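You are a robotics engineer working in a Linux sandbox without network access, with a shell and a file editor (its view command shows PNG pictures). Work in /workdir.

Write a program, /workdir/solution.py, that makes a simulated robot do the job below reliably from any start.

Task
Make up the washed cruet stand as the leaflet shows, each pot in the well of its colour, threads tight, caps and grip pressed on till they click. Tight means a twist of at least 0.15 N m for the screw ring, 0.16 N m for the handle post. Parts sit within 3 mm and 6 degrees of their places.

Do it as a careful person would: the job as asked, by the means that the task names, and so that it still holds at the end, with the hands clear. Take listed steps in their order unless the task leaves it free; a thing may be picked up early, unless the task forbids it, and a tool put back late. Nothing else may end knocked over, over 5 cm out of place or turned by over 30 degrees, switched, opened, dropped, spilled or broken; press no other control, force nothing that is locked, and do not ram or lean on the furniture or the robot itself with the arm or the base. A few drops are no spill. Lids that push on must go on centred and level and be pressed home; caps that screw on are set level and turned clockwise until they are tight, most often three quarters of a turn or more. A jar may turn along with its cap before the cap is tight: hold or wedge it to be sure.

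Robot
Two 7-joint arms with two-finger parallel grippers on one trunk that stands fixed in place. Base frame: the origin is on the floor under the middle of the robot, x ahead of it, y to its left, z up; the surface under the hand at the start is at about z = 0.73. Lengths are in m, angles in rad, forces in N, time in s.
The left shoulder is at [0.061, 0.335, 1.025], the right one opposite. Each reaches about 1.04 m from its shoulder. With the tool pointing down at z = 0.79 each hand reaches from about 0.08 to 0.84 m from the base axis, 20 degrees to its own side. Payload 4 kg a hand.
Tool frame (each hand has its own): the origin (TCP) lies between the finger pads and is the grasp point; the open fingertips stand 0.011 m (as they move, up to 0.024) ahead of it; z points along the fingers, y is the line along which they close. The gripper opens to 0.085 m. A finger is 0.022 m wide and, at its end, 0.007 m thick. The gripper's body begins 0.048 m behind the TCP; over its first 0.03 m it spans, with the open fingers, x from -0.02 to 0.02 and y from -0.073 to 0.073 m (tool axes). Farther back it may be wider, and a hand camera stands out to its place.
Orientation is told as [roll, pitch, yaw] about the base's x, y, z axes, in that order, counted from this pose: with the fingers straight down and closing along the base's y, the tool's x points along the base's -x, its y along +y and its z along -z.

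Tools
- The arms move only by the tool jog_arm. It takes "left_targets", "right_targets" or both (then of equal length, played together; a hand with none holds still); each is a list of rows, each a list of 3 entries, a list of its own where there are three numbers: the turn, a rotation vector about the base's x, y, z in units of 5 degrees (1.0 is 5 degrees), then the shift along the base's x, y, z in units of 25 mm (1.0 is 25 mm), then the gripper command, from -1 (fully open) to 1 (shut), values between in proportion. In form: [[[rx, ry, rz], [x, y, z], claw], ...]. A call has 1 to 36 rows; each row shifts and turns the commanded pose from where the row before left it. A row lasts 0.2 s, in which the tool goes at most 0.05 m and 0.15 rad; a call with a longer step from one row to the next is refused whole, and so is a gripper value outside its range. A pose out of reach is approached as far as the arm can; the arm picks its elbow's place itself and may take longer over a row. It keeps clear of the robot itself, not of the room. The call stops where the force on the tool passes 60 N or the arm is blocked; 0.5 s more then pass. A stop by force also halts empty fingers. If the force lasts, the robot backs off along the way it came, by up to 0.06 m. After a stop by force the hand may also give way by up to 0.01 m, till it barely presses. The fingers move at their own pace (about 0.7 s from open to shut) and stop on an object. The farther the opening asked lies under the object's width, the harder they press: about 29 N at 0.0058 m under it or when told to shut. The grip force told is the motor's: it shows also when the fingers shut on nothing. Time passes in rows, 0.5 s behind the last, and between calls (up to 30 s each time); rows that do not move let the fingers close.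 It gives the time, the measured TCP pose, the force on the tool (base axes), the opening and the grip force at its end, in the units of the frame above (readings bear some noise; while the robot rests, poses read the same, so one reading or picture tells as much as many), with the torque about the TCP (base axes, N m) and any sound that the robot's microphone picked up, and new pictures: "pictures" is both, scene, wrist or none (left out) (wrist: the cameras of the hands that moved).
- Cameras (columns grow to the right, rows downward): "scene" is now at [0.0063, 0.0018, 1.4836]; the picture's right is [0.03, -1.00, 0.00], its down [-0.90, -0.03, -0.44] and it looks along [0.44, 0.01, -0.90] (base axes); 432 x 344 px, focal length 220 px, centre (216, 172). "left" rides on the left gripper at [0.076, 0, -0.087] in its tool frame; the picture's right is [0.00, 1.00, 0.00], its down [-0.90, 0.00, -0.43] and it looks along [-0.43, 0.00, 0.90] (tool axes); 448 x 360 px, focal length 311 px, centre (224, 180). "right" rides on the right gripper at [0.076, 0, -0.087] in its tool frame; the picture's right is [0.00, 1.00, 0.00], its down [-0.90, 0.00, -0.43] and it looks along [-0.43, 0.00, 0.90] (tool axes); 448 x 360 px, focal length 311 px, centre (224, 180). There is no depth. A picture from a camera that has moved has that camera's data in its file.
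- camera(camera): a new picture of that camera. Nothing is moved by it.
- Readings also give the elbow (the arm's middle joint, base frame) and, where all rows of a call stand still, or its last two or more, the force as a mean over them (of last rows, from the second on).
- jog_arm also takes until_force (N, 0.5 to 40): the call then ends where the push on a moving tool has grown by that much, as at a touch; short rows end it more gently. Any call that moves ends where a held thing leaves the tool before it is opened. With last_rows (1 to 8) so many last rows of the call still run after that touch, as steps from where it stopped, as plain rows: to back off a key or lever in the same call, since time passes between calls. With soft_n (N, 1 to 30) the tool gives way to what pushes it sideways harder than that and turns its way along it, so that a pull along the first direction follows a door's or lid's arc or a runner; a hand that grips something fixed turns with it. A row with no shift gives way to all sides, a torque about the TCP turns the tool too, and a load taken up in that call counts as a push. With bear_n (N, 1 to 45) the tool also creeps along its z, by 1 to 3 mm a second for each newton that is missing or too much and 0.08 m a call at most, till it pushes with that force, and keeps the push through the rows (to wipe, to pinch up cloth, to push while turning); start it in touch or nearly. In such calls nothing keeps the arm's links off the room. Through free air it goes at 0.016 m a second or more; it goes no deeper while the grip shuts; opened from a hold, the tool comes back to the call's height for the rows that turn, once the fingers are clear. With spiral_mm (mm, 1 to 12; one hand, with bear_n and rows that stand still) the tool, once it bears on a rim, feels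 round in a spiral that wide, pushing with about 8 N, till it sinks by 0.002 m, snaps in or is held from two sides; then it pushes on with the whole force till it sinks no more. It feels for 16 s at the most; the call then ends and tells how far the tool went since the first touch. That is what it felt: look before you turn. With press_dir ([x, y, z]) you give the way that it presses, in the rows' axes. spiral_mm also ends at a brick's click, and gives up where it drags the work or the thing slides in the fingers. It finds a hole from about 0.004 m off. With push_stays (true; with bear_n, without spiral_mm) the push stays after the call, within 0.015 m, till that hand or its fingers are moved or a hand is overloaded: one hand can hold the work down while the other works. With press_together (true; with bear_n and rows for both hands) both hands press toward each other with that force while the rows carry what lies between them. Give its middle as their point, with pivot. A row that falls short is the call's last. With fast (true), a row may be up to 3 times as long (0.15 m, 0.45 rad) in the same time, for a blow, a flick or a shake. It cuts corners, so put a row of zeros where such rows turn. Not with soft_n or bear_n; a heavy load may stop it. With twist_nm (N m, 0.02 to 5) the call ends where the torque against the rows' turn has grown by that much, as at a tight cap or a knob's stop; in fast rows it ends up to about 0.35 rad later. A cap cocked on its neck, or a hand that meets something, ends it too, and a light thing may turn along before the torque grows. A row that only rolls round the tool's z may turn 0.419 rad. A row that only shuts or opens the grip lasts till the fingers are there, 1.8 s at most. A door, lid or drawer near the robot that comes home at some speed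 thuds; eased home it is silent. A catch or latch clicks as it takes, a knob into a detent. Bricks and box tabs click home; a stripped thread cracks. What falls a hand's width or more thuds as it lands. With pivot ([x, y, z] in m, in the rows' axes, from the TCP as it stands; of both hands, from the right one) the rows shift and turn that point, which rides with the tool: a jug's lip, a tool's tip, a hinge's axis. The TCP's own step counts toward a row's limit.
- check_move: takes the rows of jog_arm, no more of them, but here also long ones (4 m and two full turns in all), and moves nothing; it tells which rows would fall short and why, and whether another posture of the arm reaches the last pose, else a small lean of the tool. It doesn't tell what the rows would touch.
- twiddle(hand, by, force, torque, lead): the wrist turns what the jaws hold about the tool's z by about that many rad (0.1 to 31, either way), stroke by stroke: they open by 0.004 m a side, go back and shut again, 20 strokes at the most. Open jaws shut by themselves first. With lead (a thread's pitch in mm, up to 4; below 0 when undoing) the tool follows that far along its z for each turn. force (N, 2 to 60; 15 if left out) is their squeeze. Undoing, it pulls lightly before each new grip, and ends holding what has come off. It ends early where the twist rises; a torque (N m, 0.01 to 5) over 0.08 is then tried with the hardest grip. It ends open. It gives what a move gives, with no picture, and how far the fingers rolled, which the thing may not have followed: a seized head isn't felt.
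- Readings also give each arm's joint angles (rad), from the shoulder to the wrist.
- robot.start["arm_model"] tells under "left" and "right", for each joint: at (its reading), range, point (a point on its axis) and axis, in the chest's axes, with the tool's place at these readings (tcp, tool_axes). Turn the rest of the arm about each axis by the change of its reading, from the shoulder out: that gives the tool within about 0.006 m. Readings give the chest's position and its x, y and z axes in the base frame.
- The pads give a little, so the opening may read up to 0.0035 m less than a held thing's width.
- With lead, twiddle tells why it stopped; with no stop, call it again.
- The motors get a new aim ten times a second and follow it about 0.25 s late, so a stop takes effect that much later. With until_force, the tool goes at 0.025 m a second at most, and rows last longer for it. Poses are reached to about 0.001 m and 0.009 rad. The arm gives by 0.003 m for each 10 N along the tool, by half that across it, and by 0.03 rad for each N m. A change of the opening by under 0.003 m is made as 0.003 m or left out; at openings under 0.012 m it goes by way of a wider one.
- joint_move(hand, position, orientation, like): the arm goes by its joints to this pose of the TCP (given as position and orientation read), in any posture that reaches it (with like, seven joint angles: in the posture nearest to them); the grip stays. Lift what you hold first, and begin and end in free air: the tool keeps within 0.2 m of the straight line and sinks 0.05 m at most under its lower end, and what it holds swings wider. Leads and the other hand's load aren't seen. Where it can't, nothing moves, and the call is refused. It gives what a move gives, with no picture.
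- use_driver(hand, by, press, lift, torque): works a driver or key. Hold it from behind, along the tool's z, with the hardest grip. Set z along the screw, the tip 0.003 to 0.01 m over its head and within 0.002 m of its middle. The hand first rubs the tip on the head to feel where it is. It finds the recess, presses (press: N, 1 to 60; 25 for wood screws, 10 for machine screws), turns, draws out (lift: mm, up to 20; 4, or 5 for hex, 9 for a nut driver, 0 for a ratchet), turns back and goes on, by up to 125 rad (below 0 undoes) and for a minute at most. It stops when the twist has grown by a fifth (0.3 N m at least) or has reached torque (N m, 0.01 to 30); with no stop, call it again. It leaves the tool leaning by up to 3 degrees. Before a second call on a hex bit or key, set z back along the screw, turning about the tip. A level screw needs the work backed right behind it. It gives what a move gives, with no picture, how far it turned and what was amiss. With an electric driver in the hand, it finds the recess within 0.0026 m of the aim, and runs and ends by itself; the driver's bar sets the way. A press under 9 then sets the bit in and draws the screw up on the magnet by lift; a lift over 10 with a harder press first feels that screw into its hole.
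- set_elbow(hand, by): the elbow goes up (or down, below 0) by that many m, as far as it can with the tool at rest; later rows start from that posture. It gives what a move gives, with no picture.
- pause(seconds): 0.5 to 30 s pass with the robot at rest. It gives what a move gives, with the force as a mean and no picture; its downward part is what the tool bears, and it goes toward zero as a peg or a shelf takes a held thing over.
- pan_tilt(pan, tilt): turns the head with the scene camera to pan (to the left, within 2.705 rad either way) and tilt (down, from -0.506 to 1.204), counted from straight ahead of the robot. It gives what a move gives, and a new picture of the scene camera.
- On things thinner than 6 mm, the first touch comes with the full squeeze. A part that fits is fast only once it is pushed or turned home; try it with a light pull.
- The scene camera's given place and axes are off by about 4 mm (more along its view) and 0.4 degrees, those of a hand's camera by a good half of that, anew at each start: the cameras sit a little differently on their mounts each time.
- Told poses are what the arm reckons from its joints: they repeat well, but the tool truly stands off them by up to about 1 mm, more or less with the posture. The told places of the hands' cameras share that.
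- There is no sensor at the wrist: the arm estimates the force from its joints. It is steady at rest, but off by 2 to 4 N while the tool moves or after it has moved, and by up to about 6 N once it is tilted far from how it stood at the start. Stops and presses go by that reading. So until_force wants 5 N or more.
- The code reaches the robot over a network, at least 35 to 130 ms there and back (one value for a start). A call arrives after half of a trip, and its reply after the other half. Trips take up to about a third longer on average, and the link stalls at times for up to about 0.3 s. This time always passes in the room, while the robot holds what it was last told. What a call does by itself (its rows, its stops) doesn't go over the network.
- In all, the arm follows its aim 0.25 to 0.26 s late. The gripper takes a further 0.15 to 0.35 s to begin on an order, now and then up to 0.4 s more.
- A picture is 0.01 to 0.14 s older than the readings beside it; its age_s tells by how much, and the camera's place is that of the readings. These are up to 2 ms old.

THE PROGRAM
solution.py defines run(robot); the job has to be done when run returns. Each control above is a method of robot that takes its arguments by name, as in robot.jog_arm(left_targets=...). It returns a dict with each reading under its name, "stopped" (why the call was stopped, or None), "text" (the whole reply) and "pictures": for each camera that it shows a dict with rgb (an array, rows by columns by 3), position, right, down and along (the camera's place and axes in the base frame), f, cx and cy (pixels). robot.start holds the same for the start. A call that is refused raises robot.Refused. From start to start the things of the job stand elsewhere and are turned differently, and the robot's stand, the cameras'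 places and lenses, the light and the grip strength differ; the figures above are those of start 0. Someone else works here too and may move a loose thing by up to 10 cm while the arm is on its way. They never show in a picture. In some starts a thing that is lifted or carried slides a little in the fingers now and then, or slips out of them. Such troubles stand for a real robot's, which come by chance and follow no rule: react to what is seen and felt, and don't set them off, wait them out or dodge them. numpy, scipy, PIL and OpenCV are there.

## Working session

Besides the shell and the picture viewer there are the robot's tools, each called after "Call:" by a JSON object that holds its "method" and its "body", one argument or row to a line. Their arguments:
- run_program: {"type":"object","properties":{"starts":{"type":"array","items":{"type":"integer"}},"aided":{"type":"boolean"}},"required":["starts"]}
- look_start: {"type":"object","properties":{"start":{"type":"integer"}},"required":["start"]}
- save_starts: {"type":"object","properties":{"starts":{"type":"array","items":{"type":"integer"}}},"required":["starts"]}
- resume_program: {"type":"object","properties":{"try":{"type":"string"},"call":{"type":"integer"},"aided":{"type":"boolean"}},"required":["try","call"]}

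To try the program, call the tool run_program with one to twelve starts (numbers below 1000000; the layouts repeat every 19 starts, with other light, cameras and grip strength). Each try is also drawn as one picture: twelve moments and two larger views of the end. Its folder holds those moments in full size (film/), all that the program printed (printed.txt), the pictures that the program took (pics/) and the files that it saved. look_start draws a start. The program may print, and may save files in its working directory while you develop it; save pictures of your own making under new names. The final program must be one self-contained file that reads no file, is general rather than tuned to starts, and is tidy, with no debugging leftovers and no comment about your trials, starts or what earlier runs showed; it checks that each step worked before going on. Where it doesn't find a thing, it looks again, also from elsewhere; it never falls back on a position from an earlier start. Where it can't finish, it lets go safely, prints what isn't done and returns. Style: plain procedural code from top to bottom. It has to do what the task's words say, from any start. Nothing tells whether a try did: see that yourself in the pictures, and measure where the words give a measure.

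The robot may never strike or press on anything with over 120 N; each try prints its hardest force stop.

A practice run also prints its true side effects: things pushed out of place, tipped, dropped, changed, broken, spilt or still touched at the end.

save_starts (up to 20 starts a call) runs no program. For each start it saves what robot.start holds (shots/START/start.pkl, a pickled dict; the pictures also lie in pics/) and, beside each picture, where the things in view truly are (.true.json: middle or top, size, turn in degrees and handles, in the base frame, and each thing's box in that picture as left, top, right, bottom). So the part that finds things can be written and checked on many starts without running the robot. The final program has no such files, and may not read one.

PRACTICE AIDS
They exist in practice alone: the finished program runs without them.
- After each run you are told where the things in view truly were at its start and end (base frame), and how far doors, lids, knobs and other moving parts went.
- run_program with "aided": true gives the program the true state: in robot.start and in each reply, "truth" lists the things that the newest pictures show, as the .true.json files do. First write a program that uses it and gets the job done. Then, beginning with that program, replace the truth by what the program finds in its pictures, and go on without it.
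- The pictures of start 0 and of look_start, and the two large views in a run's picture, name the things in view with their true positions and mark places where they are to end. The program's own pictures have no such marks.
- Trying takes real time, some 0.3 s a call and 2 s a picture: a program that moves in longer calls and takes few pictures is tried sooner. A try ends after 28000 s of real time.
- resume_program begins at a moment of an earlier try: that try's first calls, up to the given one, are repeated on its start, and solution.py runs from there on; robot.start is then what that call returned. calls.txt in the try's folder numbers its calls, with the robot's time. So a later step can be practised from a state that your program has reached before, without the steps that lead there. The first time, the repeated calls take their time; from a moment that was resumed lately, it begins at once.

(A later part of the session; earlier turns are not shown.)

```bash
cd /workdir && cat dev/src/70_plan* dev/src/80_work*
```

```text
# ---------------------------------------------------------------------------------------------
# Choosing how to take hold of a part and where to put it. A hold has a hand, a pose and a cost.
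# ---------------------------------------------------------------------------------------------

SPARE = 0.014  # how much wider than a part the fingers open to pass it


def hold_cost(job, hand, p, R, width, but):
    """How awkward and how cramped a hand is at a pose; inf where it cannot be."""
    arm = job.arms[hand]
    cost = max(strain(arm, p, R), strain(arm, p + 0.035 * UP, R))
    if cost == np.inf or ground_gap(job, hand_at(p, R, width)).min() < 0.0015:
        return np.inf
    spare = room(job, hand_at(p, R, width + SPARE), but)
    return np.inf if spare < 0.002 else cost + 300 * max(0.0, 0.012 - spare)


def holds_about(job, hand, centre, p, R, width, but=()):
    """A tool pose, given about a point, turned all round that point: the best holds first."""
    holds = [Thing(hand=hand, yaw=yaw, p=centre + turn_z(yaw) @ p, R=turn_z(yaw) @ R, width=width)
             for yaw in np.arange(36) * np.pi / 18]
    for hold in holds:
        hold.cost = (hold_cost(job, hand, hold.p, hold.R, width, but)
                     + 0.15 * np.linalg.norm(turn_vector(hold.R @ job.aim[hand][1].T)))
    return sorted(holds, key=lambda hold: hold.cost)


def from_above(job, hand, shape, foot, but):
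    """The best hold on a standing part."""
    tips, width = GRASP[shape]
    return holds_about(job, hand, foot, (tips + tip_reach(width)) * UP, TOOL_DOWN, width, but)[0]


def resting(part, polar):
    """A held part as it would rest at an angle from upright on the origin, and the tool's pose."""
    held_at = np.arctan2(-part.grip_axis[0], -part.grip_axis[2])
    R = tool_axes(0.0, np.copysign(polar, held_at) - held_at)
    lying = laid(part.shape, np.zeros(3), polar, 0.0 if held_at >= 0 else np.pi)
    return lying, lying.foot - R @ part.grip_foot, R


def slanted_grips(part):
    """Ways in which the fingers fit round a shape, each with the angle from upright at which it
    could then be put down. The nearer to upright that is, the less it costs."""
    profile, balance = np.array(PROFILES[part.shape]) / 1000, balance_point(part.shape)
    bands = [(2 * a[0], a[1], b[1]) for a, b in zip(profile, profile[1:])
             if a[0] == b[0] and b[1] - a[1] > 0.005]
    for (width, lo, hi), lean, depth in product(bands, np.radians(np.arange(-130, 131, 10)),
                                                (0.012, 0.007, 0.003)):
        at = np.clip(balance + 0.005, min(lo + 0.008, (lo + hi) / 2), max(hi - 0.008, (lo + hi) / 2))
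        R = tool_axes(0.0, lean)
        p = at * UP + (depth - tip_reach(width)) * R[:, 2]
        held = Thing(shape=part.shape, foot=np.zeros(3), axis=UP, grip_foot=-p @ R, grip_axis=R[2])
        if min(part_gap(held, hand_at(p, R, width + w)).min() for w in (0.004, SPARE)) < 0.0012:
            continue
        for polar in rests(part.shape)[:-1]:
            _, down, axes = resting(held, polar)
            if axes[2, 2] < -0.45 and hand_at(down, axes, width)[:, 2].min() > 0.003:
                cost = 1.5 * np.arccos(-axes[2, 2]) ** 2 + 60 * (0.012 - depth) + 20 * abs(at - balance)
                cost += (polar > 0) * (4 + 2 * polar + 4 * (polar > tilt_of(part) - 0.3))
                yield Thing(p=p, R=R, width=width, polar=polar, cost=cost)


def any_hold(job, part):
    """The best hold on a part, however it lies, for putting it down nearer to upright."""
    frame = turn_z(np.arctan2(part.axis[1], part.axis[0])) @ turn_y(tilt_of(part))
    holds = []
    for grip, spin in product(slanted_grips(part), np.arange(24) * np.pi / 12):
        axes = frame @ turn_z(spin)
        R = axes @ grip.R
        if R[2, 2] < -0.45 and abs(R[2, 1]) < 0.3:
            holds.append(copy_of(grip, p=part.foot + axes @ grip.p, R=R, cost=grip.cost
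                                 + 1.5 * np.arccos(min(1, -R[2, 2])) ** 2 + 3 * abs(R[2, 1])))
    best = Thing(cost=np.inf)
    for hold, hand in product(sorted(holds, key=lambda hold: hold.cost), HANDS):
        if hold.cost < best.cost:
            cost = hold.cost + hold_cost(job, hand, hold.p, hold.R, hold.width, [part])
            best = copy_of(hold, hand=hand, cost=cost) if cost < best.cost else best
    return best


def below(job, step):
    """The parts that are already on a step's spot."""
    return [part for part in seated(job) if part.step.spot == step.spot]


def seating_costs(job, step):
    seat = on_tray(job.tray, step.spot, step.height)
    return {hand: from_above(job, hand, step.shape, seat, below(job, step)).cost for hand in HANDS}


def choose_hold(job, part, step):
    """A hold that takes a part straight to its seat (its polar is None), or else one that takes
    it to a better place first."""
    best = Thing(cost=np.inf)
    if tilt_of(part) < LEVEL:
        for hand, cost in seating_costs(job, step).items():
            hold = from_above(job, hand, part.shape, part.foot, [part])
            cost += hold.cost + 0.4 * is_parked(job, hand)
            best = copy_of(hold, cost=cost, polar=None) if cost < best.cost else best
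    best = best if best.cost < 7 else any_hold(job, part)
    if best.cost == np.inf:
        raise Trouble('neither hand has room to take the %s' % part.shape)
    return best


def free_place(job, hand, polar, step):
    """The best hold for putting the held part down on a free piece of the board, where a hand
    can take it on from."""
    part, seating = job.held[hand], seating_costs(job, step)
    lying, p, R = resting(part, polar)
    spots = job.board.foot + (BOARD_Z - TABLE_Z) * UP + grid(0.125, 0.40, 0.025)
    spare = np.min([slab_gap(job.tray, TRAY_HALF, 1, spots)]
                   + [part_gap(other, spots + 0.02 * UP) for other in located(job)], axis=0)
    spare -= np.abs(skin(lying)[:, 0]).max()
    spots, spare = spots[spare > 0.015], spare[spare > 0.015]

    def ease(taker, point, axes):
        return min(max(strain(job.arms[taker], point + rise * UP, axes @ tool_axes(yaw))
                       for rise in (0.0, 0.055)) for yaw in (0.0, np.pi))

    costs = [50 * max(0.0, 0.055 - gap) + distance(spot[:2], job.aim[hand][0][:2])
             + ease(hand, spot + 0.05 * UP, np.eye(3)) + min(
                 seating[taker] + ease(taker, spot + p[2] * UP, np.eye(3)) for taker in HANDS)
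             for spot, gap in zip(spots, spare)]
    best = Thing(cost=np.inf)
    for k in np.argsort(costs)[:60:3]:
        if costs[k] < best.cost or best.cost == np.inf:
            for hold in holds_about(job, hand, spots[k], p, R, part.width):
                hold.cost += min(costs[k], 50)
                if polar > 0:
                    axis = turn_z(hold.yaw) @ lying.axis
                    again = turn_z(np.arctan2(axis[1], axis[0])) @ turn_y(polar / 2)
                    hold.cost += min(20, *(ease(h, spots[k] + 0.03 * UP, again) for h in HANDS))
                best = copy_of(hold, spot=spots[k]) if hold.cost < best.cost else best
    if best.cost == np.inf:
        raise Trouble('there is no free place for the %s' % part.shape)
    return best


# ---------------------------------------------------------------------------------------------
# Picking up and putting down
# ---------------------------------------------------------------------------------------------

def clear_of(part, p, R, margin):
    """The point over p at which the fingers are by a margin above a part."""
    return p + UP * (skin(part)[:, 2].max() + margin - hand_at(p, R, 0.03)[:, 2].min())


def pick_up(job, part, hold):
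    """Looks at the part from above and again from close by, takes it, and checks the grip."""
    hand, planned, p, R = hold.hand, copy_of(part), hold.p, hold.R
    park(job, other_hand(hand))
    job.claw[hand] = hold.width + SPARE
    view = travel(job, hand, p, R, look=R[2, 2] < -0.9)
    for last in (False, True):
        if last:
            view = move(job, hand, straight(job.aim[hand], clear_of(part, p, R, 0.02), R), look=True)
        if view is not None:
            check_on(job, part, [view])
        swing = turn_onto(planned.axis, part.axis)
        p, R = middle_of(part) + swing @ (hold.p - middle_of(planned)), swing @ hold.R
        if (distance(p, hold.p) > 0.015 or angle_between(planned.axis, part.axis) > 0.15
                or hold_cost(job, hand, p, R, hold.width, [part]) == np.inf):
            raise Trouble('the %s needs another hold' % part.shape)
    rise = unit(UP - R[:, 1] * R[2, 1])
    way = straight(job.aim[hand], p + rise * (job.aim[hand][0] - p)[2] * 0.9, R)
    if jog(job, hand, way + straight(way[-1], p, step=0.005), until_force=8)['stopped']:
        raise Trouble('the fingers met something on their way to the %s' % part.shape)
    jog(job, hand, [0.0])
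    if abs(opening_of(job, hand) + 0.0007 - hold.width) > 0.004:
        move(job, hand, [hold.width + SPARE + 0.01] + straight(job.aim[hand], p + 0.08 * UP))
        raise Trouble('the fingers missed the %s' % part.shape)
    p, R = pose(job, hand)
    part.grip_foot = (part.foot - p) @ R * [1, 0, 1]
    part.grip_axis = unit(part.axis @ R * [1, 0, 1])
    part.width, job.held[hand] = opening_of(job, hand), part
    lose(part)


def let_go(job, hand, force=0.0):
    """Eases off, opens the fingers and rises clear of the part; gives the view from there."""
    part, (p, R) = job.held[hand], job.aim[hand]
    eased = (p + GIVE * force * UP, R)
    jog(job, hand, [eased, part.width + SPARE - 0.003])
    job.held[hand] = None
    return move(job, hand, straight(job.aim[hand], clear_of(part, *eased, 0.05)), look=True)


def put_down(job, hand, polar, step):
    """Lowers the held part onto a free piece of the board, at an angle from upright."""
    part, hold = job.held[hand], free_place(job, hand, polar, step)
    view = travel(job, hand, hold.p, hold.R, look=True)
    fit_in_hand(job, hand, view)
    take_stock(job, [view], hold.spot, (0.1, 0.1))
    lying, p, R = resting(part, polar)
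    about = turn_z(hold.yaw)
    lying.foot, lying.axis = hold.spot + about @ lying.foot, about @ lying.axis
    p, R = hold.spot + about @ p, about @ R
    if min(room(job, skin(lying)), room(job, hand_at(p, R, part.width + SPARE))) < 0.001:
        raise Trouble('the place for the %s is not free' % part.shape)
    way = straight(job.aim[hand], job.aim[hand][0], R)
    move(job, hand, way + straight(way[-1], p + 0.012 * UP))
    jog(job, hand, straight(job.aim[hand], p - 0.003 * UP, step=0.002), until_force=5)
    part.foot, part.axis = lying.foot, lying.axis
    take_stock(job, [let_go(job, hand)], hold.spot, (0.1, 0.1))


def empty_hands(job, step):
    """Puts down whatever is still held, and notes it if a part has slipped out."""
    for hand, part in job.held.items():
        if part is not None:
            jog(job, hand, [job.aim[hand]] * 3)
            p, R = pose(job, hand)
            if opening_of(job, hand) < 0.004:
                job.held[hand], part.step = None, None
                lose(part, p)
            else:
                lean = abs(np.arctan2(part.grip_axis[0], -part.grip_axis[2]))
                put_down(job, hand, min(rests(part.shape), key=lambda polar: abs(polar - lean)
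                                        + 0.9 * (polar > 0) * (lean < 1.1)), step)


# ---------------------------------------------------------------------------------------------
# Fitting the parts
# ---------------------------------------------------------------------------------------------

# Screwed parts: how far over their seats the threads meet, and the turns that run them down.
THREADS = {'post': (0.0055, 4.7), 'ring': (0.0062, 3.4)}
SNAP_FITS = ('dust cap', 'grip', 'cap')


def press(job, hand, force, **options):
    """Bears down with a force until the tool has come to rest."""
    jog(job, hand, [job.aim[hand]] * 7, bear_n=force, press_dir=[0, 0, -1], **options)


def held_foot(job, hand):
    p, R = pose(job, hand)
    return p + R @ job.held[hand].grip_foot


def line_up(job, hand, step):
    """Brings the held part over its seat by two looks at both; gives the tool's pose for the seat."""
    part, under = job.held[hand], below(job, step)
    mouth = max([BOARD_Z + STUD_TOP] + [other.foot[2] + HEIGHT[other.shape] for other in under])
    seat, (_, p, R) = on_tray(job.tray, step.spot, step.height), resting(part, 0.0)
    hold, views = holds_about(job, hand, seat, p, R, part.width, under)[0], []
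    hover = (mouth + 0.012 - seat[2]) * UP
    for last in (False, True):
        if hold.cost == np.inf:
            raise Trouble('the hand has no room at the seat of the %s' % part.shape)
        views.append(move(job, hand, straight(job.aim[hand], hold.p + hover, hold.R), look=True)
                     if last else travel(job, hand, hold.p, hold.R, look=True))
        if not fit_in_hand(job, hand, views[-1]) and last:
            raise Trouble('the %s does not show between the fingers' % part.shape)
        if not follow_tray(job, views[-1:]):
            raise Trouble('the tray does not show')
        planned, seat = seat, on_tray(job.tray, step.spot, step.height)
        if distance(planned, seat) > 0.01:
            return line_up(job, hand, step)
        take_stock(job, views[-1:], seat, (0.12, 0.12))
        _, p, R = resting(part, 0.0)
        hold.p, hold.R = seat + turn_z(hold.yaw) @ p, turn_z(hold.yaw) @ R
        hold.cost = hold_cost(job, hand, hold.p, hold.R, part.width, under)
    move(job, hand, straight(job.aim[hand], hold.p + hover - 0.003 * UP, hold.R))
    return hold.p, hold.R


def insert(job, hand, step):
    """Lowers the held part onto its seat by touch, and feels round if it hangs on a rim."""
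    home = BOARD_Z + step.height + THREADS.get(step.shape, [0.0])[0]
    slack = 0.007 if step.shape in SNAP_FITS else 0.0028
    for _ in range(3):
        p, R = line_up(job, hand, step)
        job.snapped = False
        jog(job, hand, straight(job.aim[hand], p - 0.003 * UP, R, step=0.004), until_force=6)
        press(job, hand, 9)
        if held_foot(job, hand)[2] > home + slack:
            press(job, hand, 10, spiral_mm=4)
        if opening_of(job, hand) < job.held[hand].width - 0.004:
            raise Trouble('the %s slipped out' % step.shape)
        if held_foot(job, hand)[2] < home + slack:
            return
    raise Trouble('the %s does not go onto its seat' % step.shape)


def touch_top(job, hand, part):
    """Sets the fingertips on top of a seated part; gives how high it stands over its seat."""
    opening = 0.028 if part.shape == 'ring' else 0.0
    p = part.foot + (HEIGHT[part.shape] + tip_reach(opening)) * UP
    R = tool_axes(bearing(job.arms[hand], p) + np.pi + 0.5)
    way = straight(job.aim[hand], np.r_[job.aim[hand][0][:2], p[2] + 0.014])
    move(job, hand, way + sweep(job, hand, way[-1], (p + 0.014 * UP, R)) + [opening])
    jog(job, hand, straight(job.aim[hand], p - 0.006 * UP, step=0.003), until_force=6)
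    press(job, hand, 8)
    return pose(job, hand)[0][2] - p[2]


def lift_off(job, hand, force):
    """Takes the fingertips off a part that they have pressed on."""
    p, R = job.aim[hand]
    for _ in range(2):
        if not jog(job, hand, straight(job.aim[hand], p + (GIVE * force + 0.014) * UP))['stopped']:
            return


def wind(job, hand, part, turns, rise):
    """Runs a screwed part down its thread, stroke by stroke, pressing so that nothing turns along.
    It stands higher than its seat by the given rise at first."""
    (tips, width), arm, turned = GRASP[part.shape], job.arms[hand], 0.0
    while turned < turns:
        left = rise * max(0.0, 1 - turned / (turns - 0.5))
        p = part.foot + (left + tips + tip_reach(width)) * UP
        eased = (job.aim[hand][0] + GIVE * 8 * UP, job.aim[hand][1])
        back = job.now[hand + '_joint angles'][6] * arm.senses[6] + 2.0
        R = tool_axes(np.arctan2(-eased[1][1, 0], -eased[1][0, 0]))
        way = straight(eased, np.r_[p[:2], eased[0][2]], R)
        jog(job, hand, [eased, width + 0.011] + way + swung(way[-1], p, back))
        move(job, hand, straight(job.aim[hand], p) + [0.0])
        if abs(opening_of(job, hand) - width) > 0.004:
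            raise Trouble('the fingers missed the %s' % part.shape)
        jog(job, hand, [job.aim[hand]] * 3 + swung(job.aim[hand], job.aim[hand][0], -4.0), bear_n=8)
        turned += 4.0 / (2 * np.pi)
    jog(job, hand, [(job.aim[hand][0] + GIVE * 8 * UP, job.aim[hand][1]), width + 0.011])


def tighten_ring(job, hand, part):
    """With the fingertips bearing hard on the ring, the shaker stays put while it is turned."""
    for stroke in range(3):
        if stroke:
            touch_top(job, hand, part)
        p, R = job.aim[hand]
        p = p + 0.002 * unit((job.arms[hand].shoulder - p) * [1, 1, 0])
        way = straight(job.aim[hand], p, step=0.0005) + [(p, R)] * 3
        way += swung((p, R), p, -0.4, step=0.06)
        jog(job, hand, way + way[-1:] * 3, bear_n=40)
        lift_off(job, hand, 40)


def tighten_post(job, hand, part):
    """The fingers slip on the shaft, so the last twist is given from the side, on the thick foot."""
    centre, width, holds = part.foot + 0.011 * UP, 2 * RADIUS['post'], []
    for lean in np.radians((-38, -45, 50, 57)):
        R = tool_axes(0.0, lean)
        p = (0.004 - tip_reach(width)) * R[:, 2]
        for hold in holds_about(job, hand, centre, p, R, width, [part])[:8]:
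            end = swung((hold.p, hold.R), centre, -0.3)[-1]
            hold.cost += hold_cost(job, hand, *end, width, [part]) + abs(lean)
            holds.append(hold)
    hold = min(holds, key=lambda hold: hold.cost)
    if hold.cost == np.inf:
        return
    job.claw[hand] = width + SPARE
    travel(job, hand, hold.p, hold.R)
    way = straight(job.aim[hand], hold.p + 0.03 * UP)
    move(job, hand, way + straight(way[-1], hold.p, step=0.01))
    stroke = swung((hold.p, hold.R), centre, -0.3, step=0.05)
    for _ in range(2):
        jog(job, hand, [0.0])
        jog(job, hand, stroke + [width + SPARE] + stroke[::-2] + [(hold.p, hold.R)])
    move(job, hand, straight(job.aim[hand], hold.p + 0.05 * UP, step=0.02))


def screw_home(job, hand, part):
    """Turns a part that sits on its thread until it is down, and then tight."""
    rise, turns = THREADS[part.shape]
    job.held[hand] = None
    for _ in range(3):
        wind(job, hand, part, turns, rise)
        rise, turns = touch_top(job, hand, part), 1.2
        if rise < 0.002:
            break
        lift_off(job, hand, 8)
    else:
        job.faults.append('the %s is not screwed down' % part.shape)
        return
    if part.shape == 'ring':
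        tighten_ring(job, hand, part)
    else:
        lift_off(job, hand, 8)
        tighten_post(job, hand, part)


def push_home(job, hand, part):
    """Presses a part home, a snap fit until it clicks; gives the view after letting go."""
    force = 9 if part.step.height < WELL_RIM else 13
    for force in ((18, 24) if part.shape in SNAP_FITS else (force,)):
        press(job, hand, force)
        if job.snapped:
            break
    view = let_go(job, hand, force)
    if part.shape in SNAP_FITS and not job.snapped:
        touch_top(job, hand, part)
        press(job, hand, 36)
        lift_off(job, hand, 36)
        if not job.snapped:
            job.faults.append('the %s was not heard to click' % part.shape)
    return view


def shows_seated(job, part, views):
    trial = fit_part(copy_of(part), views, located(job, [part]), level=True)
    return trial.share > 0.2 and distance(trial.foot, part.foot) < 0.003


def fit_on(job, hand, step):
    """Puts the held part in its place, makes it fast, and looks whether it is there."""
    part = job.held[hand]
    insert(job, hand, step)
    part.step, part.axis, part.foot = step, UP, on_tray(job.tray, step.spot, step.height)
    if part.shape in THREADS:
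        screw_home(job, hand, part)
        views = [view_of(job, hand, part.foot, bearing(job.arms[hand], part.foot) + np.pi)]
    else:
        views = [push_home(job, hand, part)]
    follow_tray(job, views)
    if not shows_seated(job, part, views):
        views = look_round(job, part.foot)
        follow_tray(job, views)
        if not shows_seated(job, part, views):
            part.step = None
            lose(part)
            raise Trouble('the %s is not in its place' % part.shape)


def make_step(job, step):
    """Does one step of the leaflet, starting afresh after any trouble; gives whether it is done."""
    for _ in range(14):
        try:
            empty_hands(job, step)
            if any(part.step is step for part in job.parts):
                return True
            part = find_part(job, step)
            if part is None:
                return False
            if tilt_of(part) > LEVEL:
                check_on(job, part, look_round(job, middle_of(part)))
            hold = choose_hold(job, part, step)
            pick_up(job, part, hold)
            if hold.polar is None:
                fit_on(job, hold.hand, step)
            else:
                put_down(job, hold.hand, hold.polar, step)
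        except (Trouble, job.robot.Refused) as trouble:
            print('trouble:', trouble)
    return False


def run(robot):
    start = robot.start
    steps = [Thing(shape=s, colour=c, spot=spot, height=z) for s, c, spot, z in STEPS]
    job = Thing(robot=robot, now=start, snapped=False, surveys=0, faults=[], arms={}, aim={},
                claw={}, held={}, mounts={},
                parts=[Thing(shape=step.shape, colour=step.colour, step=None, foot=None, axis=UP,
                             views=[], score=0.0, last_seen=None) for step in steps])
    for hand in HANDS:
        job.arms[hand] = read_arm(start['arm_model'][hand], np.array(start['chest position']))
        job.aim[hand], job.claw[hand] = pose(job, hand), FULL_OPEN
        job.held[hand], job.mounts[hand] = None, np.zeros(6)
    try:
        first_look(job)
        while steps and make_step(job, steps[0]):
            steps.pop(0)
        if steps:
            empty_hands(job, steps[0])
        for hand in HANDS:
            park(job, hand)
    except (Trouble, robot.Refused) as trouble:
        print('trouble:', trouble)
    for step in steps:
        print('not done: the %s %s for the %s spot' % (step.colour, step.shape, step.spot))
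    for fault in job.faults:
        print('not done:', fault)
    if not steps and not job.faults:
        print('the cruet stand is made up')
```

```bash
cd /workdir && cat dev/src/57_parts* dev/src/60_look*
```

```text
# ---------------------------------------------------------------------------------------------
# Finding the parts. A part has a shape, a colour, a foot and an axis.
# ---------------------------------------------------------------------------------------------

LEVEL = 0.12  # a part that leans less than this stands upright


@lru_cache(maxsize=None)
def balance_point(shape):
    """The height of a shape's centre of mass over its foot."""
    filled = solid(shape) @ (np.arange(160) + 0.5)
    return (filled @ np.arange(len(filled)) / filled.sum() - 8) / 4000


@lru_cache(maxsize=None)
def rests(shape):
    """The angles from upright at which a shape lies still on level ground."""
    profile = np.array(PROFILES[shape], np.float32)
    hull = cv2.convexHull(np.vstack([profile, profile * np.float32([-1, 1])]))[:, 0]
    centre, angles = np.array([0, 1000 * balance_point(shape)]), []
    for a, b in zip(hull, np.roll(hull, -1, axis=0)):
        if (a + b)[0] >= 0 and (centre - a) @ unit(b - a) > 1 and (centre - b) @ unit(a - b) > 1:
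            angles.append(float(np.arccos(np.clip(unit(b - a)[0], -1, 1))))
    return sorted(angles)


def middle_of(part):
    return part.foot + part.axis * HEIGHT[part.shape] / 2


def tilt_of(part):
    return angle_between(part.axis, UP)


def ground_under(job, points):
    local = np.abs((points - job.board.foot) @ turn_z(job.board.yaw))[..., :2]
    return np.where((local < BOARD_HALF).all(axis=-1), BOARD_Z, TABLE_Z)


def laid(shape, centre, polar, azimuth):
    """A shape that rests on the level of a point, with its middle over that point."""
    axis = turn_z(azimuth) @ turn_y(polar) @ UP
    lowest = min(z * np.cos(polar) - r * np.sin(polar) for r, z in PROFILES[shape]) / 1000
    foot = centre - (axis - axis[2] * UP) * HEIGHT[shape] / 2 - lowest * UP
    return Thing(shape=shape, foot=foot, axis=axis)


def sees(view, points):
    """Which of the points lie in the picture, clear of the fingers."""
    return sample(view.free, project(view, points)) > 0.9


def views_of(views, point, most=4):
    """The nearest views in which the surroundings of a point show."""
    about = point + grid(0.012, 0.012, 0.012)
    showing = [view for view in views if sees(view, about).mean() > 0.6]
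    return sorted(showing, key=lambda view: distance(view.eye, point))[:most]


def tones(view, pixels):
    """Median log red/green, blue/green and brightness at some pixels."""
    r, g, b = np.median(np.log(sample(view.image, pixels) + 6), axis=0)
    return np.array([r - g, b - g, (r + g + b) / 3])


def colour_fits(job, part, views):
    """For each colour, how well it suits what the views show of a part (0 at best)."""
    found = []
    for view in views:
        if view.board is None:
            points = job.board.foot + (BOARD_Z - TABLE_Z) * UP + grid(0.16, 0.44, 0.02)
            points = points[sees(view, points) & (slab_gap(job.tray, TRAY_HALF, 1, points) > 0.02)]
            view.board = tones(view, project(view, points)) if len(points) > 5 else np.nan
        points = unhidden(round_edges(part, view), view, [])[0]
        if len(points) > 5 and np.isfinite(view.board).all():
            pixels = project(view, 0.72 * points + 0.28 * points.mean(axis=0))
            found.append(tones(view, pixels) - view.board)
    seen = np.median(found, axis=0) if found else None
    return {colour: -np.log1p((((seen - mean) / spread) ** 2).sum() / 4) if found else 0.0
            for colour, (mean, spread) in COLOURS.items()}


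def fit_part(part, views, others=(), level=False, reaches=(4, 3, 2)):
    """Refines a part's pose. Notes the share of its edges that are matched, and a score that
    grows with their length."""
    for stage in (reaches[:-1], reaches[-1:]):
        sights = [(view, unhidden(round_edges(part, view), view, others)) for view in views]
        spread = [0.005, 0.005] + ([0.0005, 0, 0, 0] if level else [0.004, 0.15, 0.15, 0.15])
        pivot = middle_of(part)
        move, share, weight = align(sights, pivot, spread, stage)
        part.foot = pivot + move[:3] + turn(move[3:]) @ (part.foot - pivot)
        part.axis = turn(move[3:]) @ part.axis
    part.share = share * min(1.0, weight / 15)
    part.score = (part.share - 0.25) * np.sqrt(weight / len(views))
    return part


def busy_spots(job, views, centre, half, height, known):
    """Spots of an area over which the views show bent edges that nothing known explains."""
    points = np.array([*centre[:2], BOARD_Z + height]) + grid(*half, 0.005)
    total, count = np.zeros(len(points)), np.zeros(len(points))
    bulks = [job.tray.foot + np.array(rectangle(TRAY_HALF, 0) + rectangle(TRAY_HALF, WELL_RIM))
             @ turn_z(job.tray.yaw).T,
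             job.leaflet.foot + np.array(leaflet_corners()) @ turn_z(job.leaflet.yaw).T]
    bulks += [skin(part) for part in known]
    for view in views:
        unexplained = view.free.copy()
        for corners in bulks:
            blot(unexplained, project(view, corners), 4)
        field = view.field[..., :2] * unexplained[..., None]
        field *= np.clip(3 * np.linalg.norm(field, axis=2) - 0.8, 0, 1)[..., None]
        size = 0.01 * view.f / (view.eye[2] - BOARD_Z)
        blurred = cv2.GaussianBlur(np.dstack([field, np.linalg.norm(field, axis=2)]), (0, 0), size)
        bent = size * (blurred[..., 2] - np.linalg.norm(blurred[..., :2], axis=2))
        pixels = project(view, points)
        shows = sample(cv2.GaussianBlur(unexplained, (0, 0), size / 2), pixels) > 0.6
        total += shows * np.log(sample(bent, pixels) + 0.1)
        count += shows
    busy = (np.exp(total / np.maximum(count, 1)) - 0.1) * (count > 0)
    busy = busy.reshape(len(np.unique(points[:, 0])), -1)
    peaks = ((busy == cv2.dilate(busy, np.ones((9, 9)))) & (busy > 0.35)).ravel()
    return points[peaks][np.argsort(-busy.ravel()[peaks])] + (0.012 - height) * UP


def guesses(job, views, spot, shape, polars):
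    """A shape's pose near a spot that suits the views best, for each of some angles from upright."""
    found = []
    for polar in polars:
        lying = 0.8 < polar < 3
        reach = 0.015 + min(HEIGHT[shape], 0.1) * (0.45 if polar == 0 or lying else 0.2)
        shifts = grid(reach, reach, 0.003)
        if not 0 < polar < 0.8:
            shifts[:, 2] = ground_under(job, spot + shifts) - TABLE_Z
        count = int(max(14, 300 * HEIGHT[shape])) if lying else 8 if 0 < polar < 3 else 1
        tried = [laid(shape, np.array([*spot[:2], TABLE_Z]), polar, 2 * np.pi * k / count)
                 for k in range(count)]
        for part in tried:
            edges = [thinned(round_edges(part, view), 40) for view in views]
            scores = sum(scan(view, e, shifts) for view, e in zip(views, edges))
            part.score = scores.max() / np.sqrt(len(views) * sum(e[2].sum() for e in edges))
            part.foot = part.foot + shifts[scores.argmax()]
        found.append(max(tried, key=lambda part: part.score))
    return found


def kind_of(part):
    return part.shape, part.colour


def loose(job):
    """The parts that are neither in a hand nor in their places."""
    return [part for part in job.parts if part.step is None and part not in job.held.values()]


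def weigh(job, guess, views, kinds, others, level):
    """Fits a guessed part to the views and gives it in each colour that its shape comes in."""
    part = Thing(shape=guess.shape, foot=guess.foot, axis=guess.axis, views=views, level=level)
    fit_part(part, views, others, level)
    if not level and tilt_of(part) < LEVEL:
        under = np.r_[middle_of(part)[:2], ground_under(job, middle_of(part))]
        return weigh(job, laid(part.shape, under, 0.0, 0.0), views, kinds, others, True)
    points = skin(part)
    afloat = abs(ground_gap(job, points).min())
    if min(abs(tilt_of(part) - polar) for polar in rests(part.shape)) > 0.2:
        propped = np.ptp(ground_under(job, points)) > 0 or any(
            part_gap(other, points).min() < 0.004 for other in others)
        part.score -= 0.0 if propped or slab_gap(job.tray, TRAY_HALF, 1, points).min() < 0.004 else 1.5
    part.score -= np.interp(tilt_of(part), [0, 0.01, 2.3, 2.8], [0, 0.5, 0.6, 1.2])
    part.score -= min(1.0, 150 * max(0, afloat - 0.003))
    fits = colour_fits(job, part, views)
    return [copy_of(part, colour=colour, score=part.score + 0.7 * fits[colour])
            for shape, colour in kinds if shape == part.shape]


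def explain(job, views, spot, kinds, others):
    """The ways in which a part of one of the kinds could be what the views show at a spot."""
    views = views_of(views, spot)
    if not views:
        return []
    fits = colour_fits(job, Thing(shape='sifter', foot=spot - 0.006 * UP, axis=UP), views)
    liking = {shape: max(fits[c] for s, c in kinds if s == shape) for shape, _ in kinds}

    def best_of(guessed, count):
        return sorted(guessed, key=lambda part: -part.score - 0.5 * liking[part.shape])[:count]

    standing = best_of([guesses(job, views, spot, shape, [0.0])[0] for shape in liking], 5)
    found = [o for part in standing for o in weigh(job, part, views, kinds, others, True)]
    best = max(found, key=lambda part: part.score)
    inland = slab_gap(job.board, BOARD_HALF, 1, best.foot[None])[0] < -0.012
    if best.share < (0.55 if inland else 0.8):
        toppled = [part for shape in liking if liking[shape] > max(fits.values()) - 1.2
                   for part in guesses(job, views, spot, shape, [0.35, 0.65] + rests(shape)[1:])]
        found += [o for part in standing[:2] + best_of(toppled, 6)
                  for o in weigh(job, part, views, kinds, others, False)]
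    return found


def overlap(a, b):
    return distance(a.foot, b.foot) < 0.2 and any(
        part_gap(one, middle_of(other)[None])[0] < 0.004 or part_gap(one, skin(other)).min() < -0.005
        for one, other in ((a, b), (b, a)))


def still_there(job, part, views):
    trial = fit_part(copy_of(part), views, located(job, [part]), level=True)
    return trial.share > 0.2 and distance(trial.foot, part.foot) < 0.004


def assign(options, needs, known):
    """Gives the best options to the parts that are astray; needs holds the score each must have."""
    chosen = {}
    for option in sorted(options, key=lambda option: -option.score):
        ways = {part: 0.0 if part.foot is None else distance(part.foot, option.foot)
                for part in needs if part not in chosen and kind_of(part) == kind_of(option)
                and option.score > needs[part]}
        if ways and min(ways.values()) < 0.16 and not any(
                overlap(option, other) for other in known + list(chosen.values())):
            chosen[min(ways, key=ways.get)] = option
    return chosen


def take_stock(job, views, centre, half):
    """Checks the loose parts against new views, and looks in an area for those that are astray.
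    Gives the parts that have left their places and were not found."""
    needs, gone = {}, []
    for part in loose(job):
        showing = [] if part.foot is None else views_of(views, middle_of(part))
        if showing and still_there(job, part, showing):
            part.views = views_of(part.views + showing, middle_of(part))
        else:
            needs[part] = 0.5 if showing or part.foot is None else 2.0
            gone += [part] if showing else []
    known, kinds = located(job, gone), sorted({kind_of(part) for part in needs})
    options, tried, chosen = [], [], {}
    for height in (0.012, 0.012, 0.088, 0.055, 0.03, 0.012) if needs else ():
        sure = {part: option for part, option in chosen.items() if option.score > 1.5}
        if height > 0.012 and not any(HEIGHT[part.shape] > height for part in needs
                                      if needs[part] < 1 and part not in sure):
            continue
        sure = known + list(sure.values())
        spots = [spot for spot in busy_spots(job, views, centre, half, height, sure)[:40]
                 if all(distance(spot, other) > 0.01 for other in tried)]
        tried += spots
        options = [option if option.score > 1.5 else
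                   weigh(job, option, option.views, [kind_of(option)], sure, option.level)[0]
                   for option in options
                   if option.score > 1.5 or option.score > 0.2 and not any(
                       overlap(option, other) for other in sure)]
        options += [option for spot in spots for option in explain(job, views, spot, kinds, sure)]
        chosen = assign(options, needs, known)
    for part, option in chosen.items():
        vars(part).update(vars(option))
    return [part for part in gone if part not in chosen]


def settle(job, part):
    """Works out afresh, from the nearest views of a part, what it is and how it lies."""
    others, kinds = located(job, [part]), sorted({kind_of(other) for other in loose(job)})
    spot = np.array([*middle_of(part)[:2], BOARD_Z + 0.012])
    options = explain(job, part.views, spot, kinds, others)
    options += weigh(job, part, part.views, kinds, others, tilt_of(part) < 0.01)
    best = max((option for option in options if overlap(option, part)), default=None,
               key=lambda option: option.score + 0.3 * (kind_of(option) == kind_of(part)))
    if best is not None and kind_of(best) == kind_of(part) and best.score > 0.2:
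        vars(part).update(vars(best))
        return
    lose(part)
    if best is not None and best.score > 1.0:
        vars(min((other for other in loose(job) if kind_of(other) == kind_of(best)),
                 key=lambda other: other.score)).update(vars(best))
    raise Trouble('the %s is not where it was taken to be' % part.shape)


def lose(part, near=None):
    part.last_seen = part.foot if near is None else near
    part.foot, part.views, part.score = None, [], 0.0


# ---------------------------------------------------------------------------------------------
# Looking
# ---------------------------------------------------------------------------------------------

def view_of(job, hand, point, heading, height=0.0):
    """A hand's view of a point from a little way off, looking in about the given direction."""
    arm = job.arms[hand]
    park(job, other_hand(hand))
    inward = bearing(arm, point) + np.pi
    R = tool_axes(inward + np.clip(wrap(heading - inward), -2.3, 2.3))
    p = np.array([*point[:2], height]) + 0.045 * R[:, 0]
    p[0] = max(p[0], 0.27)
    while leaflet_gap(job.leaflet, hand_at(raised(job, hand, p, R), R, FULL_OPEN)).min() < 0.03:
        p[0] -= 0.02
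    if job.claw[hand] < FULL_OPEN:
        high = raised(job, hand, *job.aim[hand])
        move(job, hand, straight(job.aim[hand], high) + [FULL_OPEN])
    return travel(job, hand, p, R, look=True)


def survey_views(job, variant):
    """Each hand goes along its half of the board and back, looking the way it goes."""
    views, rng = [], np.random.default_rng(variant)
    for hand, side in zip(HANDS, (1, -1)):
        for x, y, heading in ((-0.04, 0.50, -1.6), (0.04, 0.32, -1.6), (-0.04, 0.10, -1.6),
                              (0.0, 0.02, np.pi), (0.03, 0.0, 1.7), (-0.04, 0.22, 1.6),
                              (0.04, 0.42, 1.6)):
            x, y, heading = (x, y, heading) + (variant > 0) * rng.uniform(-1, 1, 3) * (0.1, 0.1, 0.7)
            views.append(view_of(job, hand, job.board.foot + [x, side * y, 0], side * heading, 0.98))
    return views


def take_stock_of_table(job, views):
    for part in take_stock(job, views, job.board.foot + [0.06, 0, 0], (0.25, 0.68)):
        lose(part)


def first_look(job):
    """Finds the furniture with the head's camera, and then everything with those of the hands."""
    for hand in HANDS:
        park(job, hand)
    for variant, (pan, tilt) in enumerate(((0.0, 1.05), (0.25, 0.95), (-0.25, 1.15))):
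        picture = ask(job, 'pan_tilt', pan=pan, tilt=tilt)['pictures']['scene']
        if find_furniture(job, make_view(picture, 'scene')) < 0.3:
            continue
        views, rough = survey_views(job, variant), job.tray
        job.tray = search_slab(views, tray_edges, rough.foot, grid(0.03, 0.03, 0.002),
                               rough.yaw + np.linspace(-0.04, 0.04, 5))
        calibrate(job, views)
        if fit_slab(job.tray, views, tray_edges) < 0.4:
            continue
        job.board = search_slab(views, board_edges, job.board.foot, grid(0.045, 0.03, 0.002),
                                job.board.yaw + np.linspace(-0.05, 0.05, 13))
        job.leaflet.foot = job.leaflet.foot + job.tray.foot - rough.foot
        fit_slab(job.board, views, board_edges)
        fit_slab(job.leaflet, views, leaflet_edges, reaches=(12, 8, 5, 3))
        take_stock_of_table(job, views)
        return
    raise Trouble('the board with the tray and the leaflet was not found')


def nearer_hand(job, point):
    return min(HANDS, key=lambda hand: abs(distance(job.arms[hand].shoulder[:2], point[:2]) - 0.45)
               + 0.08 * is_parked(job, hand))


def look_round(job, point):
    """Views of a point from two sides."""
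    hand = nearer_hand(job, point)
    inward = bearing(job.arms[hand], point) + np.pi
    side = 1 if job.now[hand + '_joint angles'][6] * job.arms[hand].senses[6] < 0 else -1
    return [view_of(job, hand, point, inward + side * by) for by in (1.1, -1.1)]


def check_on(job, part, views):
    """Takes stock round a part that is to be picked up, and refines its pose."""
    if part in take_stock(job, views, middle_of(part), (0.15, 0.15)):
        lose(part)
        raise Trouble('the %s has been moved' % part.shape)
    settle(job, part)


def find_part(job, step):
    """A loose part for a step. One that is lost is sought where it was, and then all over."""
    for variant in range(5):
        parts = [part for part in loose(job) if kind_of(part) == (step.shape, step.colour)]
        found = [part for part in parts if part.foot is not None]
        if found:
            seat = on_tray(job.tray, step.spot)
            return min(found, key=lambda part: distance(part.foot, seat) + tilt_of(part))
        if variant == 0 and parts[0].last_seen is not None:
            take_stock(job, look_round(job, parts[0].last_seen), parts[0].last_seen, (0.2, 0.2))
        elif 0 < variant < 4:
            job.surveys += 1
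            views = survey_views(job, job.surveys)
            follow_tray(job, views)
            take_stock_of_table(job, views)
    return None


def seated(job):
    return [part for part in job.parts if part.step is not None]


def follow_tray(job, views):
    """Refits the tray, with what stands in it, to new views; gives whether it was found."""
    def stand_edges(tray, view):
        parts = [Thing(shape=part.shape, foot=on_tray(tray, part.step.spot, part.step.height),
                       axis=UP) for part in seated(job)]
        edges = [unhidden(tray_edges(tray, view), view, parts + located(job, seated(job)))]
        for part in parts:
            points, tangents, weights = unhidden(round_edges(part, view), view,
                                                 [other for other in parts if other is not part])
            edges.append((points, tangents, 0.3 * weights))
        return joined(edges)

    tray = copy_of(job.tray)
    share = fit_slab(tray, views, stand_edges)
    if share < 0.4:
        moved = search_slab(views, stand_edges, tray.foot, grid(0.13, 0.13, 0.003),
                            tray.yaw + np.linspace(-0.6, 0.6, 41))
        tray, share = max((tray, share), (moved, fit_slab(moved, views, stand_edges)),
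                          key=lambda found: found[1])
    if share < 0.25:
        return False
    job.tray = tray
    for part in seated(job):
        part.foot = on_tray(tray, part.step.spot, part.step.height)
    return True


def fit_in_hand(job, hand, view):
    """Refits a held part's pose between the fingers, where it may have slid or swung, and then
    blots it out of the view. Gives whether it showed there."""
    part, (p, R) = job.held[hand], pose(job, hand)
    inside, fits = copy_of(view, eye=(view.eye - p) @ R, axes=view.axes @ R), []
    for slide, swing in [(0.0, 0.0)] + [(0.014, swing) for swing in (0.0, -0.15, 0.15, -0.3, 0.3)]:
        held = Thing(shape=part.shape, foot=turn_y(swing) @ part.grip_foot,
                     axis=turn_y(swing) @ part.grip_axis)
        edges = unhidden(round_edges(held, inside), inside, [])
        slides = grid(slide, slide, 0.001)[:, [0, 2, 1]]
        scores = scan(inside, edges, slides) / (edges[2].sum() + 1)
        held.foot = held.foot + slides[np.argmax(scores - 15 * np.linalg.norm(slides, axis=1))]
        spread = [0.001, 0.0004, 0.0006 if slide else 0.0002, 0.003, 0.05 if swing else 0.01, 0]
        for reaches in ((4, 3), (2, 2)):
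            edges, pivot = unhidden(round_edges(held, inside), inside, []), middle_of(held)
            step, share, _ = align([(inside, edges)], pivot, spread, reaches)
            held.foot = pivot + step[:3] + turn(step[3:]) @ (held.foot - pivot)
            held.axis = turn(step[3:]) @ held.axis
        fits.append((share - 0.07 * (slide > 0) - 0.05 * (swing != 0), held))
    share, held = max(fits, key=lambda fit: fit[0])
    if share > 0.2:
        part.grip_foot, part.grip_axis = held.foot, unit(held.axis * [1, 0, 1])
    blot(view.free, project(inside, part_points(part.shape, part.grip_foot, part.grip_axis)), 4)
    view.soft *= view.free[..., None]
    return share > 0.2
```

```bash
cd /workdir && cat dev/show.sh; cat dev/dbg.py; for s in 38 42 49; do echo == $s; grep -n "no way there" runs/020_start$s/out.txt | head -3; done
```

```text
# show.sh run pattern before after [count]
grep -m${5:-1} -B$3 -A$4 -E "$2" runs/$1/out.txt | sed 's/ M\[[^]]*\]//; s/{.pictures.: .wrist.}/PIC/; s/stopped in row/row/; s/the force on the tool changed by as much as was asked/touch/' | cut -c1-230
# ---- development logging (not part of the final program)
import sys as _sys, pickle as _pickle, time as _time, json as _json, builtins as _bi, traceback as _tb
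_LOG=open('out.txt','w',buffering=1); _N=[0]; _TRUTH=[[]]; _JOB=[None]
_TN={'handle post':'post','brown cruet':'cruet','green cruet':'cruet','white shaker':'shaker','blue shaker':'shaker','red chilli pot':'chilli pot','yellow toothpick pot':'toothpick pot','steel liner':'liner','pourer':'pourer','sifter':'sifter','screw ring':'ring','dust cap':'dust cap','wooden grip':'grip','red lid':'lid','yellow cap':'cap'}
def log(*a): _bi.print(*a,file=_LOG)
def print(*a): log('!!',*a); _bi.print(*a)
def _mm(v): return '[%s]'%' '.join('%.1f'%(1000*x) for x in v)
def _true(shape,mid):
    T=[t for t in _TRUTH[0] if _TN.get(t['name'])==shape]
    return min(T,key=lambda t:distance(np.array(t['centre']),mid)) if T else None
def _err(shape,foot,axis):
    mid=foot+axis*HEIGHT[shape]/2; t=_true(shape,mid)
    return 'tilt %.1f'%np.degrees(angle_between(axis,UP))+('' if t is None else '/%.1f est-true %s yaw %s'%(t['tilt'],_mm(mid-t['centre']),t.get('yaw')))
def _terr(tray):
    T=[t for t in _TRUTH[0] if 'tray' in t['name']]
    return '%s %.2f'%(_mm(tray.foot[:2]),np.degrees(tray.yaw))+(' est-true %s %.2f'%(_mm(tray.foot[:2]-T[0]['centre'][:2]),np.degrees(wrap(tray.yaw-np.radians(T[0]['yaw'])))) if T else '')
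_ask=ask
def ask(job,tool,**k):
    _JOB[0]=job
    try: r=_ask(job,tool,**k)
    except job.robot.Refused as e:
        log('   REFUSED',tool,e); raise
    if tool!='check_move': _N[0]+=1
    if r.get('truth') and r.get('pictures'): _TRUTH[0]=r['truth']
    hs=[h for h in HANDS if h+'_targets' in k or k.get('hand')==h]
    known=('time','left_','right_','chest','head','left j','right j','pictures')
    extra=[l.replace("; the commanded pose now lies on the row's line, as far along as the tool got",'') for l in r['text'].split('\n') if l and not l.startswith(known)]
    opts={a:b for a,b in k.items() if not a.endswith('targets') and a not in('hand','position','orientation','like','press_dir') and b!='none'}
    s=' '.join('%s n%d p%s o%s F%s M%s w%.1f q%s'%(h[0],len(k.get(h+'_targets',[])),r[h+'_position'],r[h+'_orientation'],r[h+'_wrist_force'],r[h+'_moment'],r[h+'_gripper_width']*1000,np.round(r[h+'_joint angles'],1).tolist()) for h in hs).replace(', ',' ')
    who=[f.name for f in _tb.extract_stack()[::-1] if f.name not in('ask','jog','move','_w','travel','press','joint_go','<listcomp>')][0]
    log('   #%d %.0fs %s %s'%(_N[0],job.now['time'],who,tool if tool!='jog_arm' else ''),s,opts or '',extra or '')
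    for c,p in (r.get('pictures') or {}).items():
        st=dict(parts=[{a:b for a,b in vars(x).items() if a!='views'}|{'step':x.step and vars(x.step),'held':[h for h in HANDS if job.held[h] is x]} for x in job.parts],mounts=job.mounts,**{a:vars(getattr(job,a)) for a in('tray','board','leaflet') if hasattr(job,a)})
        with open('pics.pkl','ab') as f: _pickle.dump(dict(n=_N[0],cam=c,who=who,pic=p,truth=r.get('truth'),state=st,r={a:b for a,b in job.now.items() if a not in('pictures','truth','text')}),f)
    return r
def _after(name,say):
    f=globals()[name]
    def _w(*a,**k):
        t0=_time.process_time(); r=f(*a,**k)
        try: s=say(r,*a,**k)
        except Exception as e: s='LOGFAIL %r'%e
        if s: log(' %s:'%name,s,'(%.1fs)'%(_time.process_time()-t0) if _time.process_time()-t0>3 else '')
        return r
    globals()[name]=_w
def _pp(p): return '%s %s %s'%(p.colour,p.shape,'lost' if p.foot is None else '%s sh %.2f sc %.1f %s'%(_mm(p.foot),getattr(p,'share',0),p.score,_err(p.shape,p.foot,p.axis)))
_SH={}
_fs=fit_slab
def fit_slab(*a,**k):
    r=_fs(*a,**k); _SH['slab']=_SH.get('slab',[])+[round(float(r),2)]; return r
_al=align
def align(*a,**k):
    r=_al(*a,**k); _SH['al']=(_SH.get('al',[])+[round(float(r[1]),2)])[-10:]; return r
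def _held(job,hand):
    x=job.held[hand]; p,R=pose(job,hand)
    return '%s grip %s ax %.1f %s'%(x.shape,_mm(x.grip_foot),np.degrees(np.arctan2(-x.grip_axis[0],-x.grip_axis[2])),_err(x.shape,p+R@x.grip_foot,R@x.grip_axis))
_after('first_look',lambda r,job:'tray '+_terr(job.tray)+' shares %s\n   '%_SH.pop('slab')+'\n   '.join(_pp(p) for p in job.parts))
_after('settle',lambda r,job,part:_pp(part))
_after('fit_in_hand',lambda r,job,hand,view:'%s %s %s'%(r,_SH['al'][1::2],_held(job,hand)))
_after('follow_tray',lambda r,job,views:'%s %s %s'%(r,_SH.pop('slab'),_terr(job.tray)))
_after('choose_hold',lambda r,job,part,step:'%s %s cost %.1f polar %s tool %.0f'%(_pp(part),r.hand,r.cost,r.polar,np.degrees(np.arccos(min(1,-r.R[2,2])))))
_after('insert',lambda r,job,hand,step:'foot over seat %s'%_mm(held_foot(job,hand)-on_tray(job.tray,step.spot,step.height)))
_after('touch_top',lambda r,job,hand,part:'%s %.1f'%(part.shape,1000*r))
_after('shows_seated',lambda r,job,part,views:'%s %s %s'%(r,_SH['al'][-1],_err(part.shape,part.foot,part.axis)))
_ts=take_stock
def take_stock(job,views,centre,half):
    old={p:p.foot for p in job.parts}; t0=_time.process_time(); r=_ts(job,views,centre,half)
    ch=[p for p in job.parts if old[p] is not None and p.foot is not None and distance(old[p],p.foot)>1e-9 or (old[p] is None)!=(p.foot is None)]
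    if (r or ch) and len(ch)<10: log(' take_stock: gone',[p.shape for p in r],'changed',['%s by %s'%(_pp(p),old[p] is not None and _mm(p.foot-old[p])) for p in ch],'%.1fs'%(_time.process_time()-t0))
    return r
_ms=make_step
def make_step(job,step):
    log('STEP',step.colour,step.shape,step.spot); return _ms(job,step)
== 38
214:   REFUSED joint_move it found no way there; nothing moved
215:!! trouble: it found no way there; nothing moved
218:   REFUSED joint_move it found no way there; nothing moved
== 42
208:   REFUSED joint_move it found no way there; nothing moved
209:!! trouble: it found no way there; nothing moved
216:   REFUSED joint_move it found no way there; nothing moved
== 49
120:   REFUSED joint_move it found no way there; nothing moved
121:!! trouble: it found no way there; nothing moved
```

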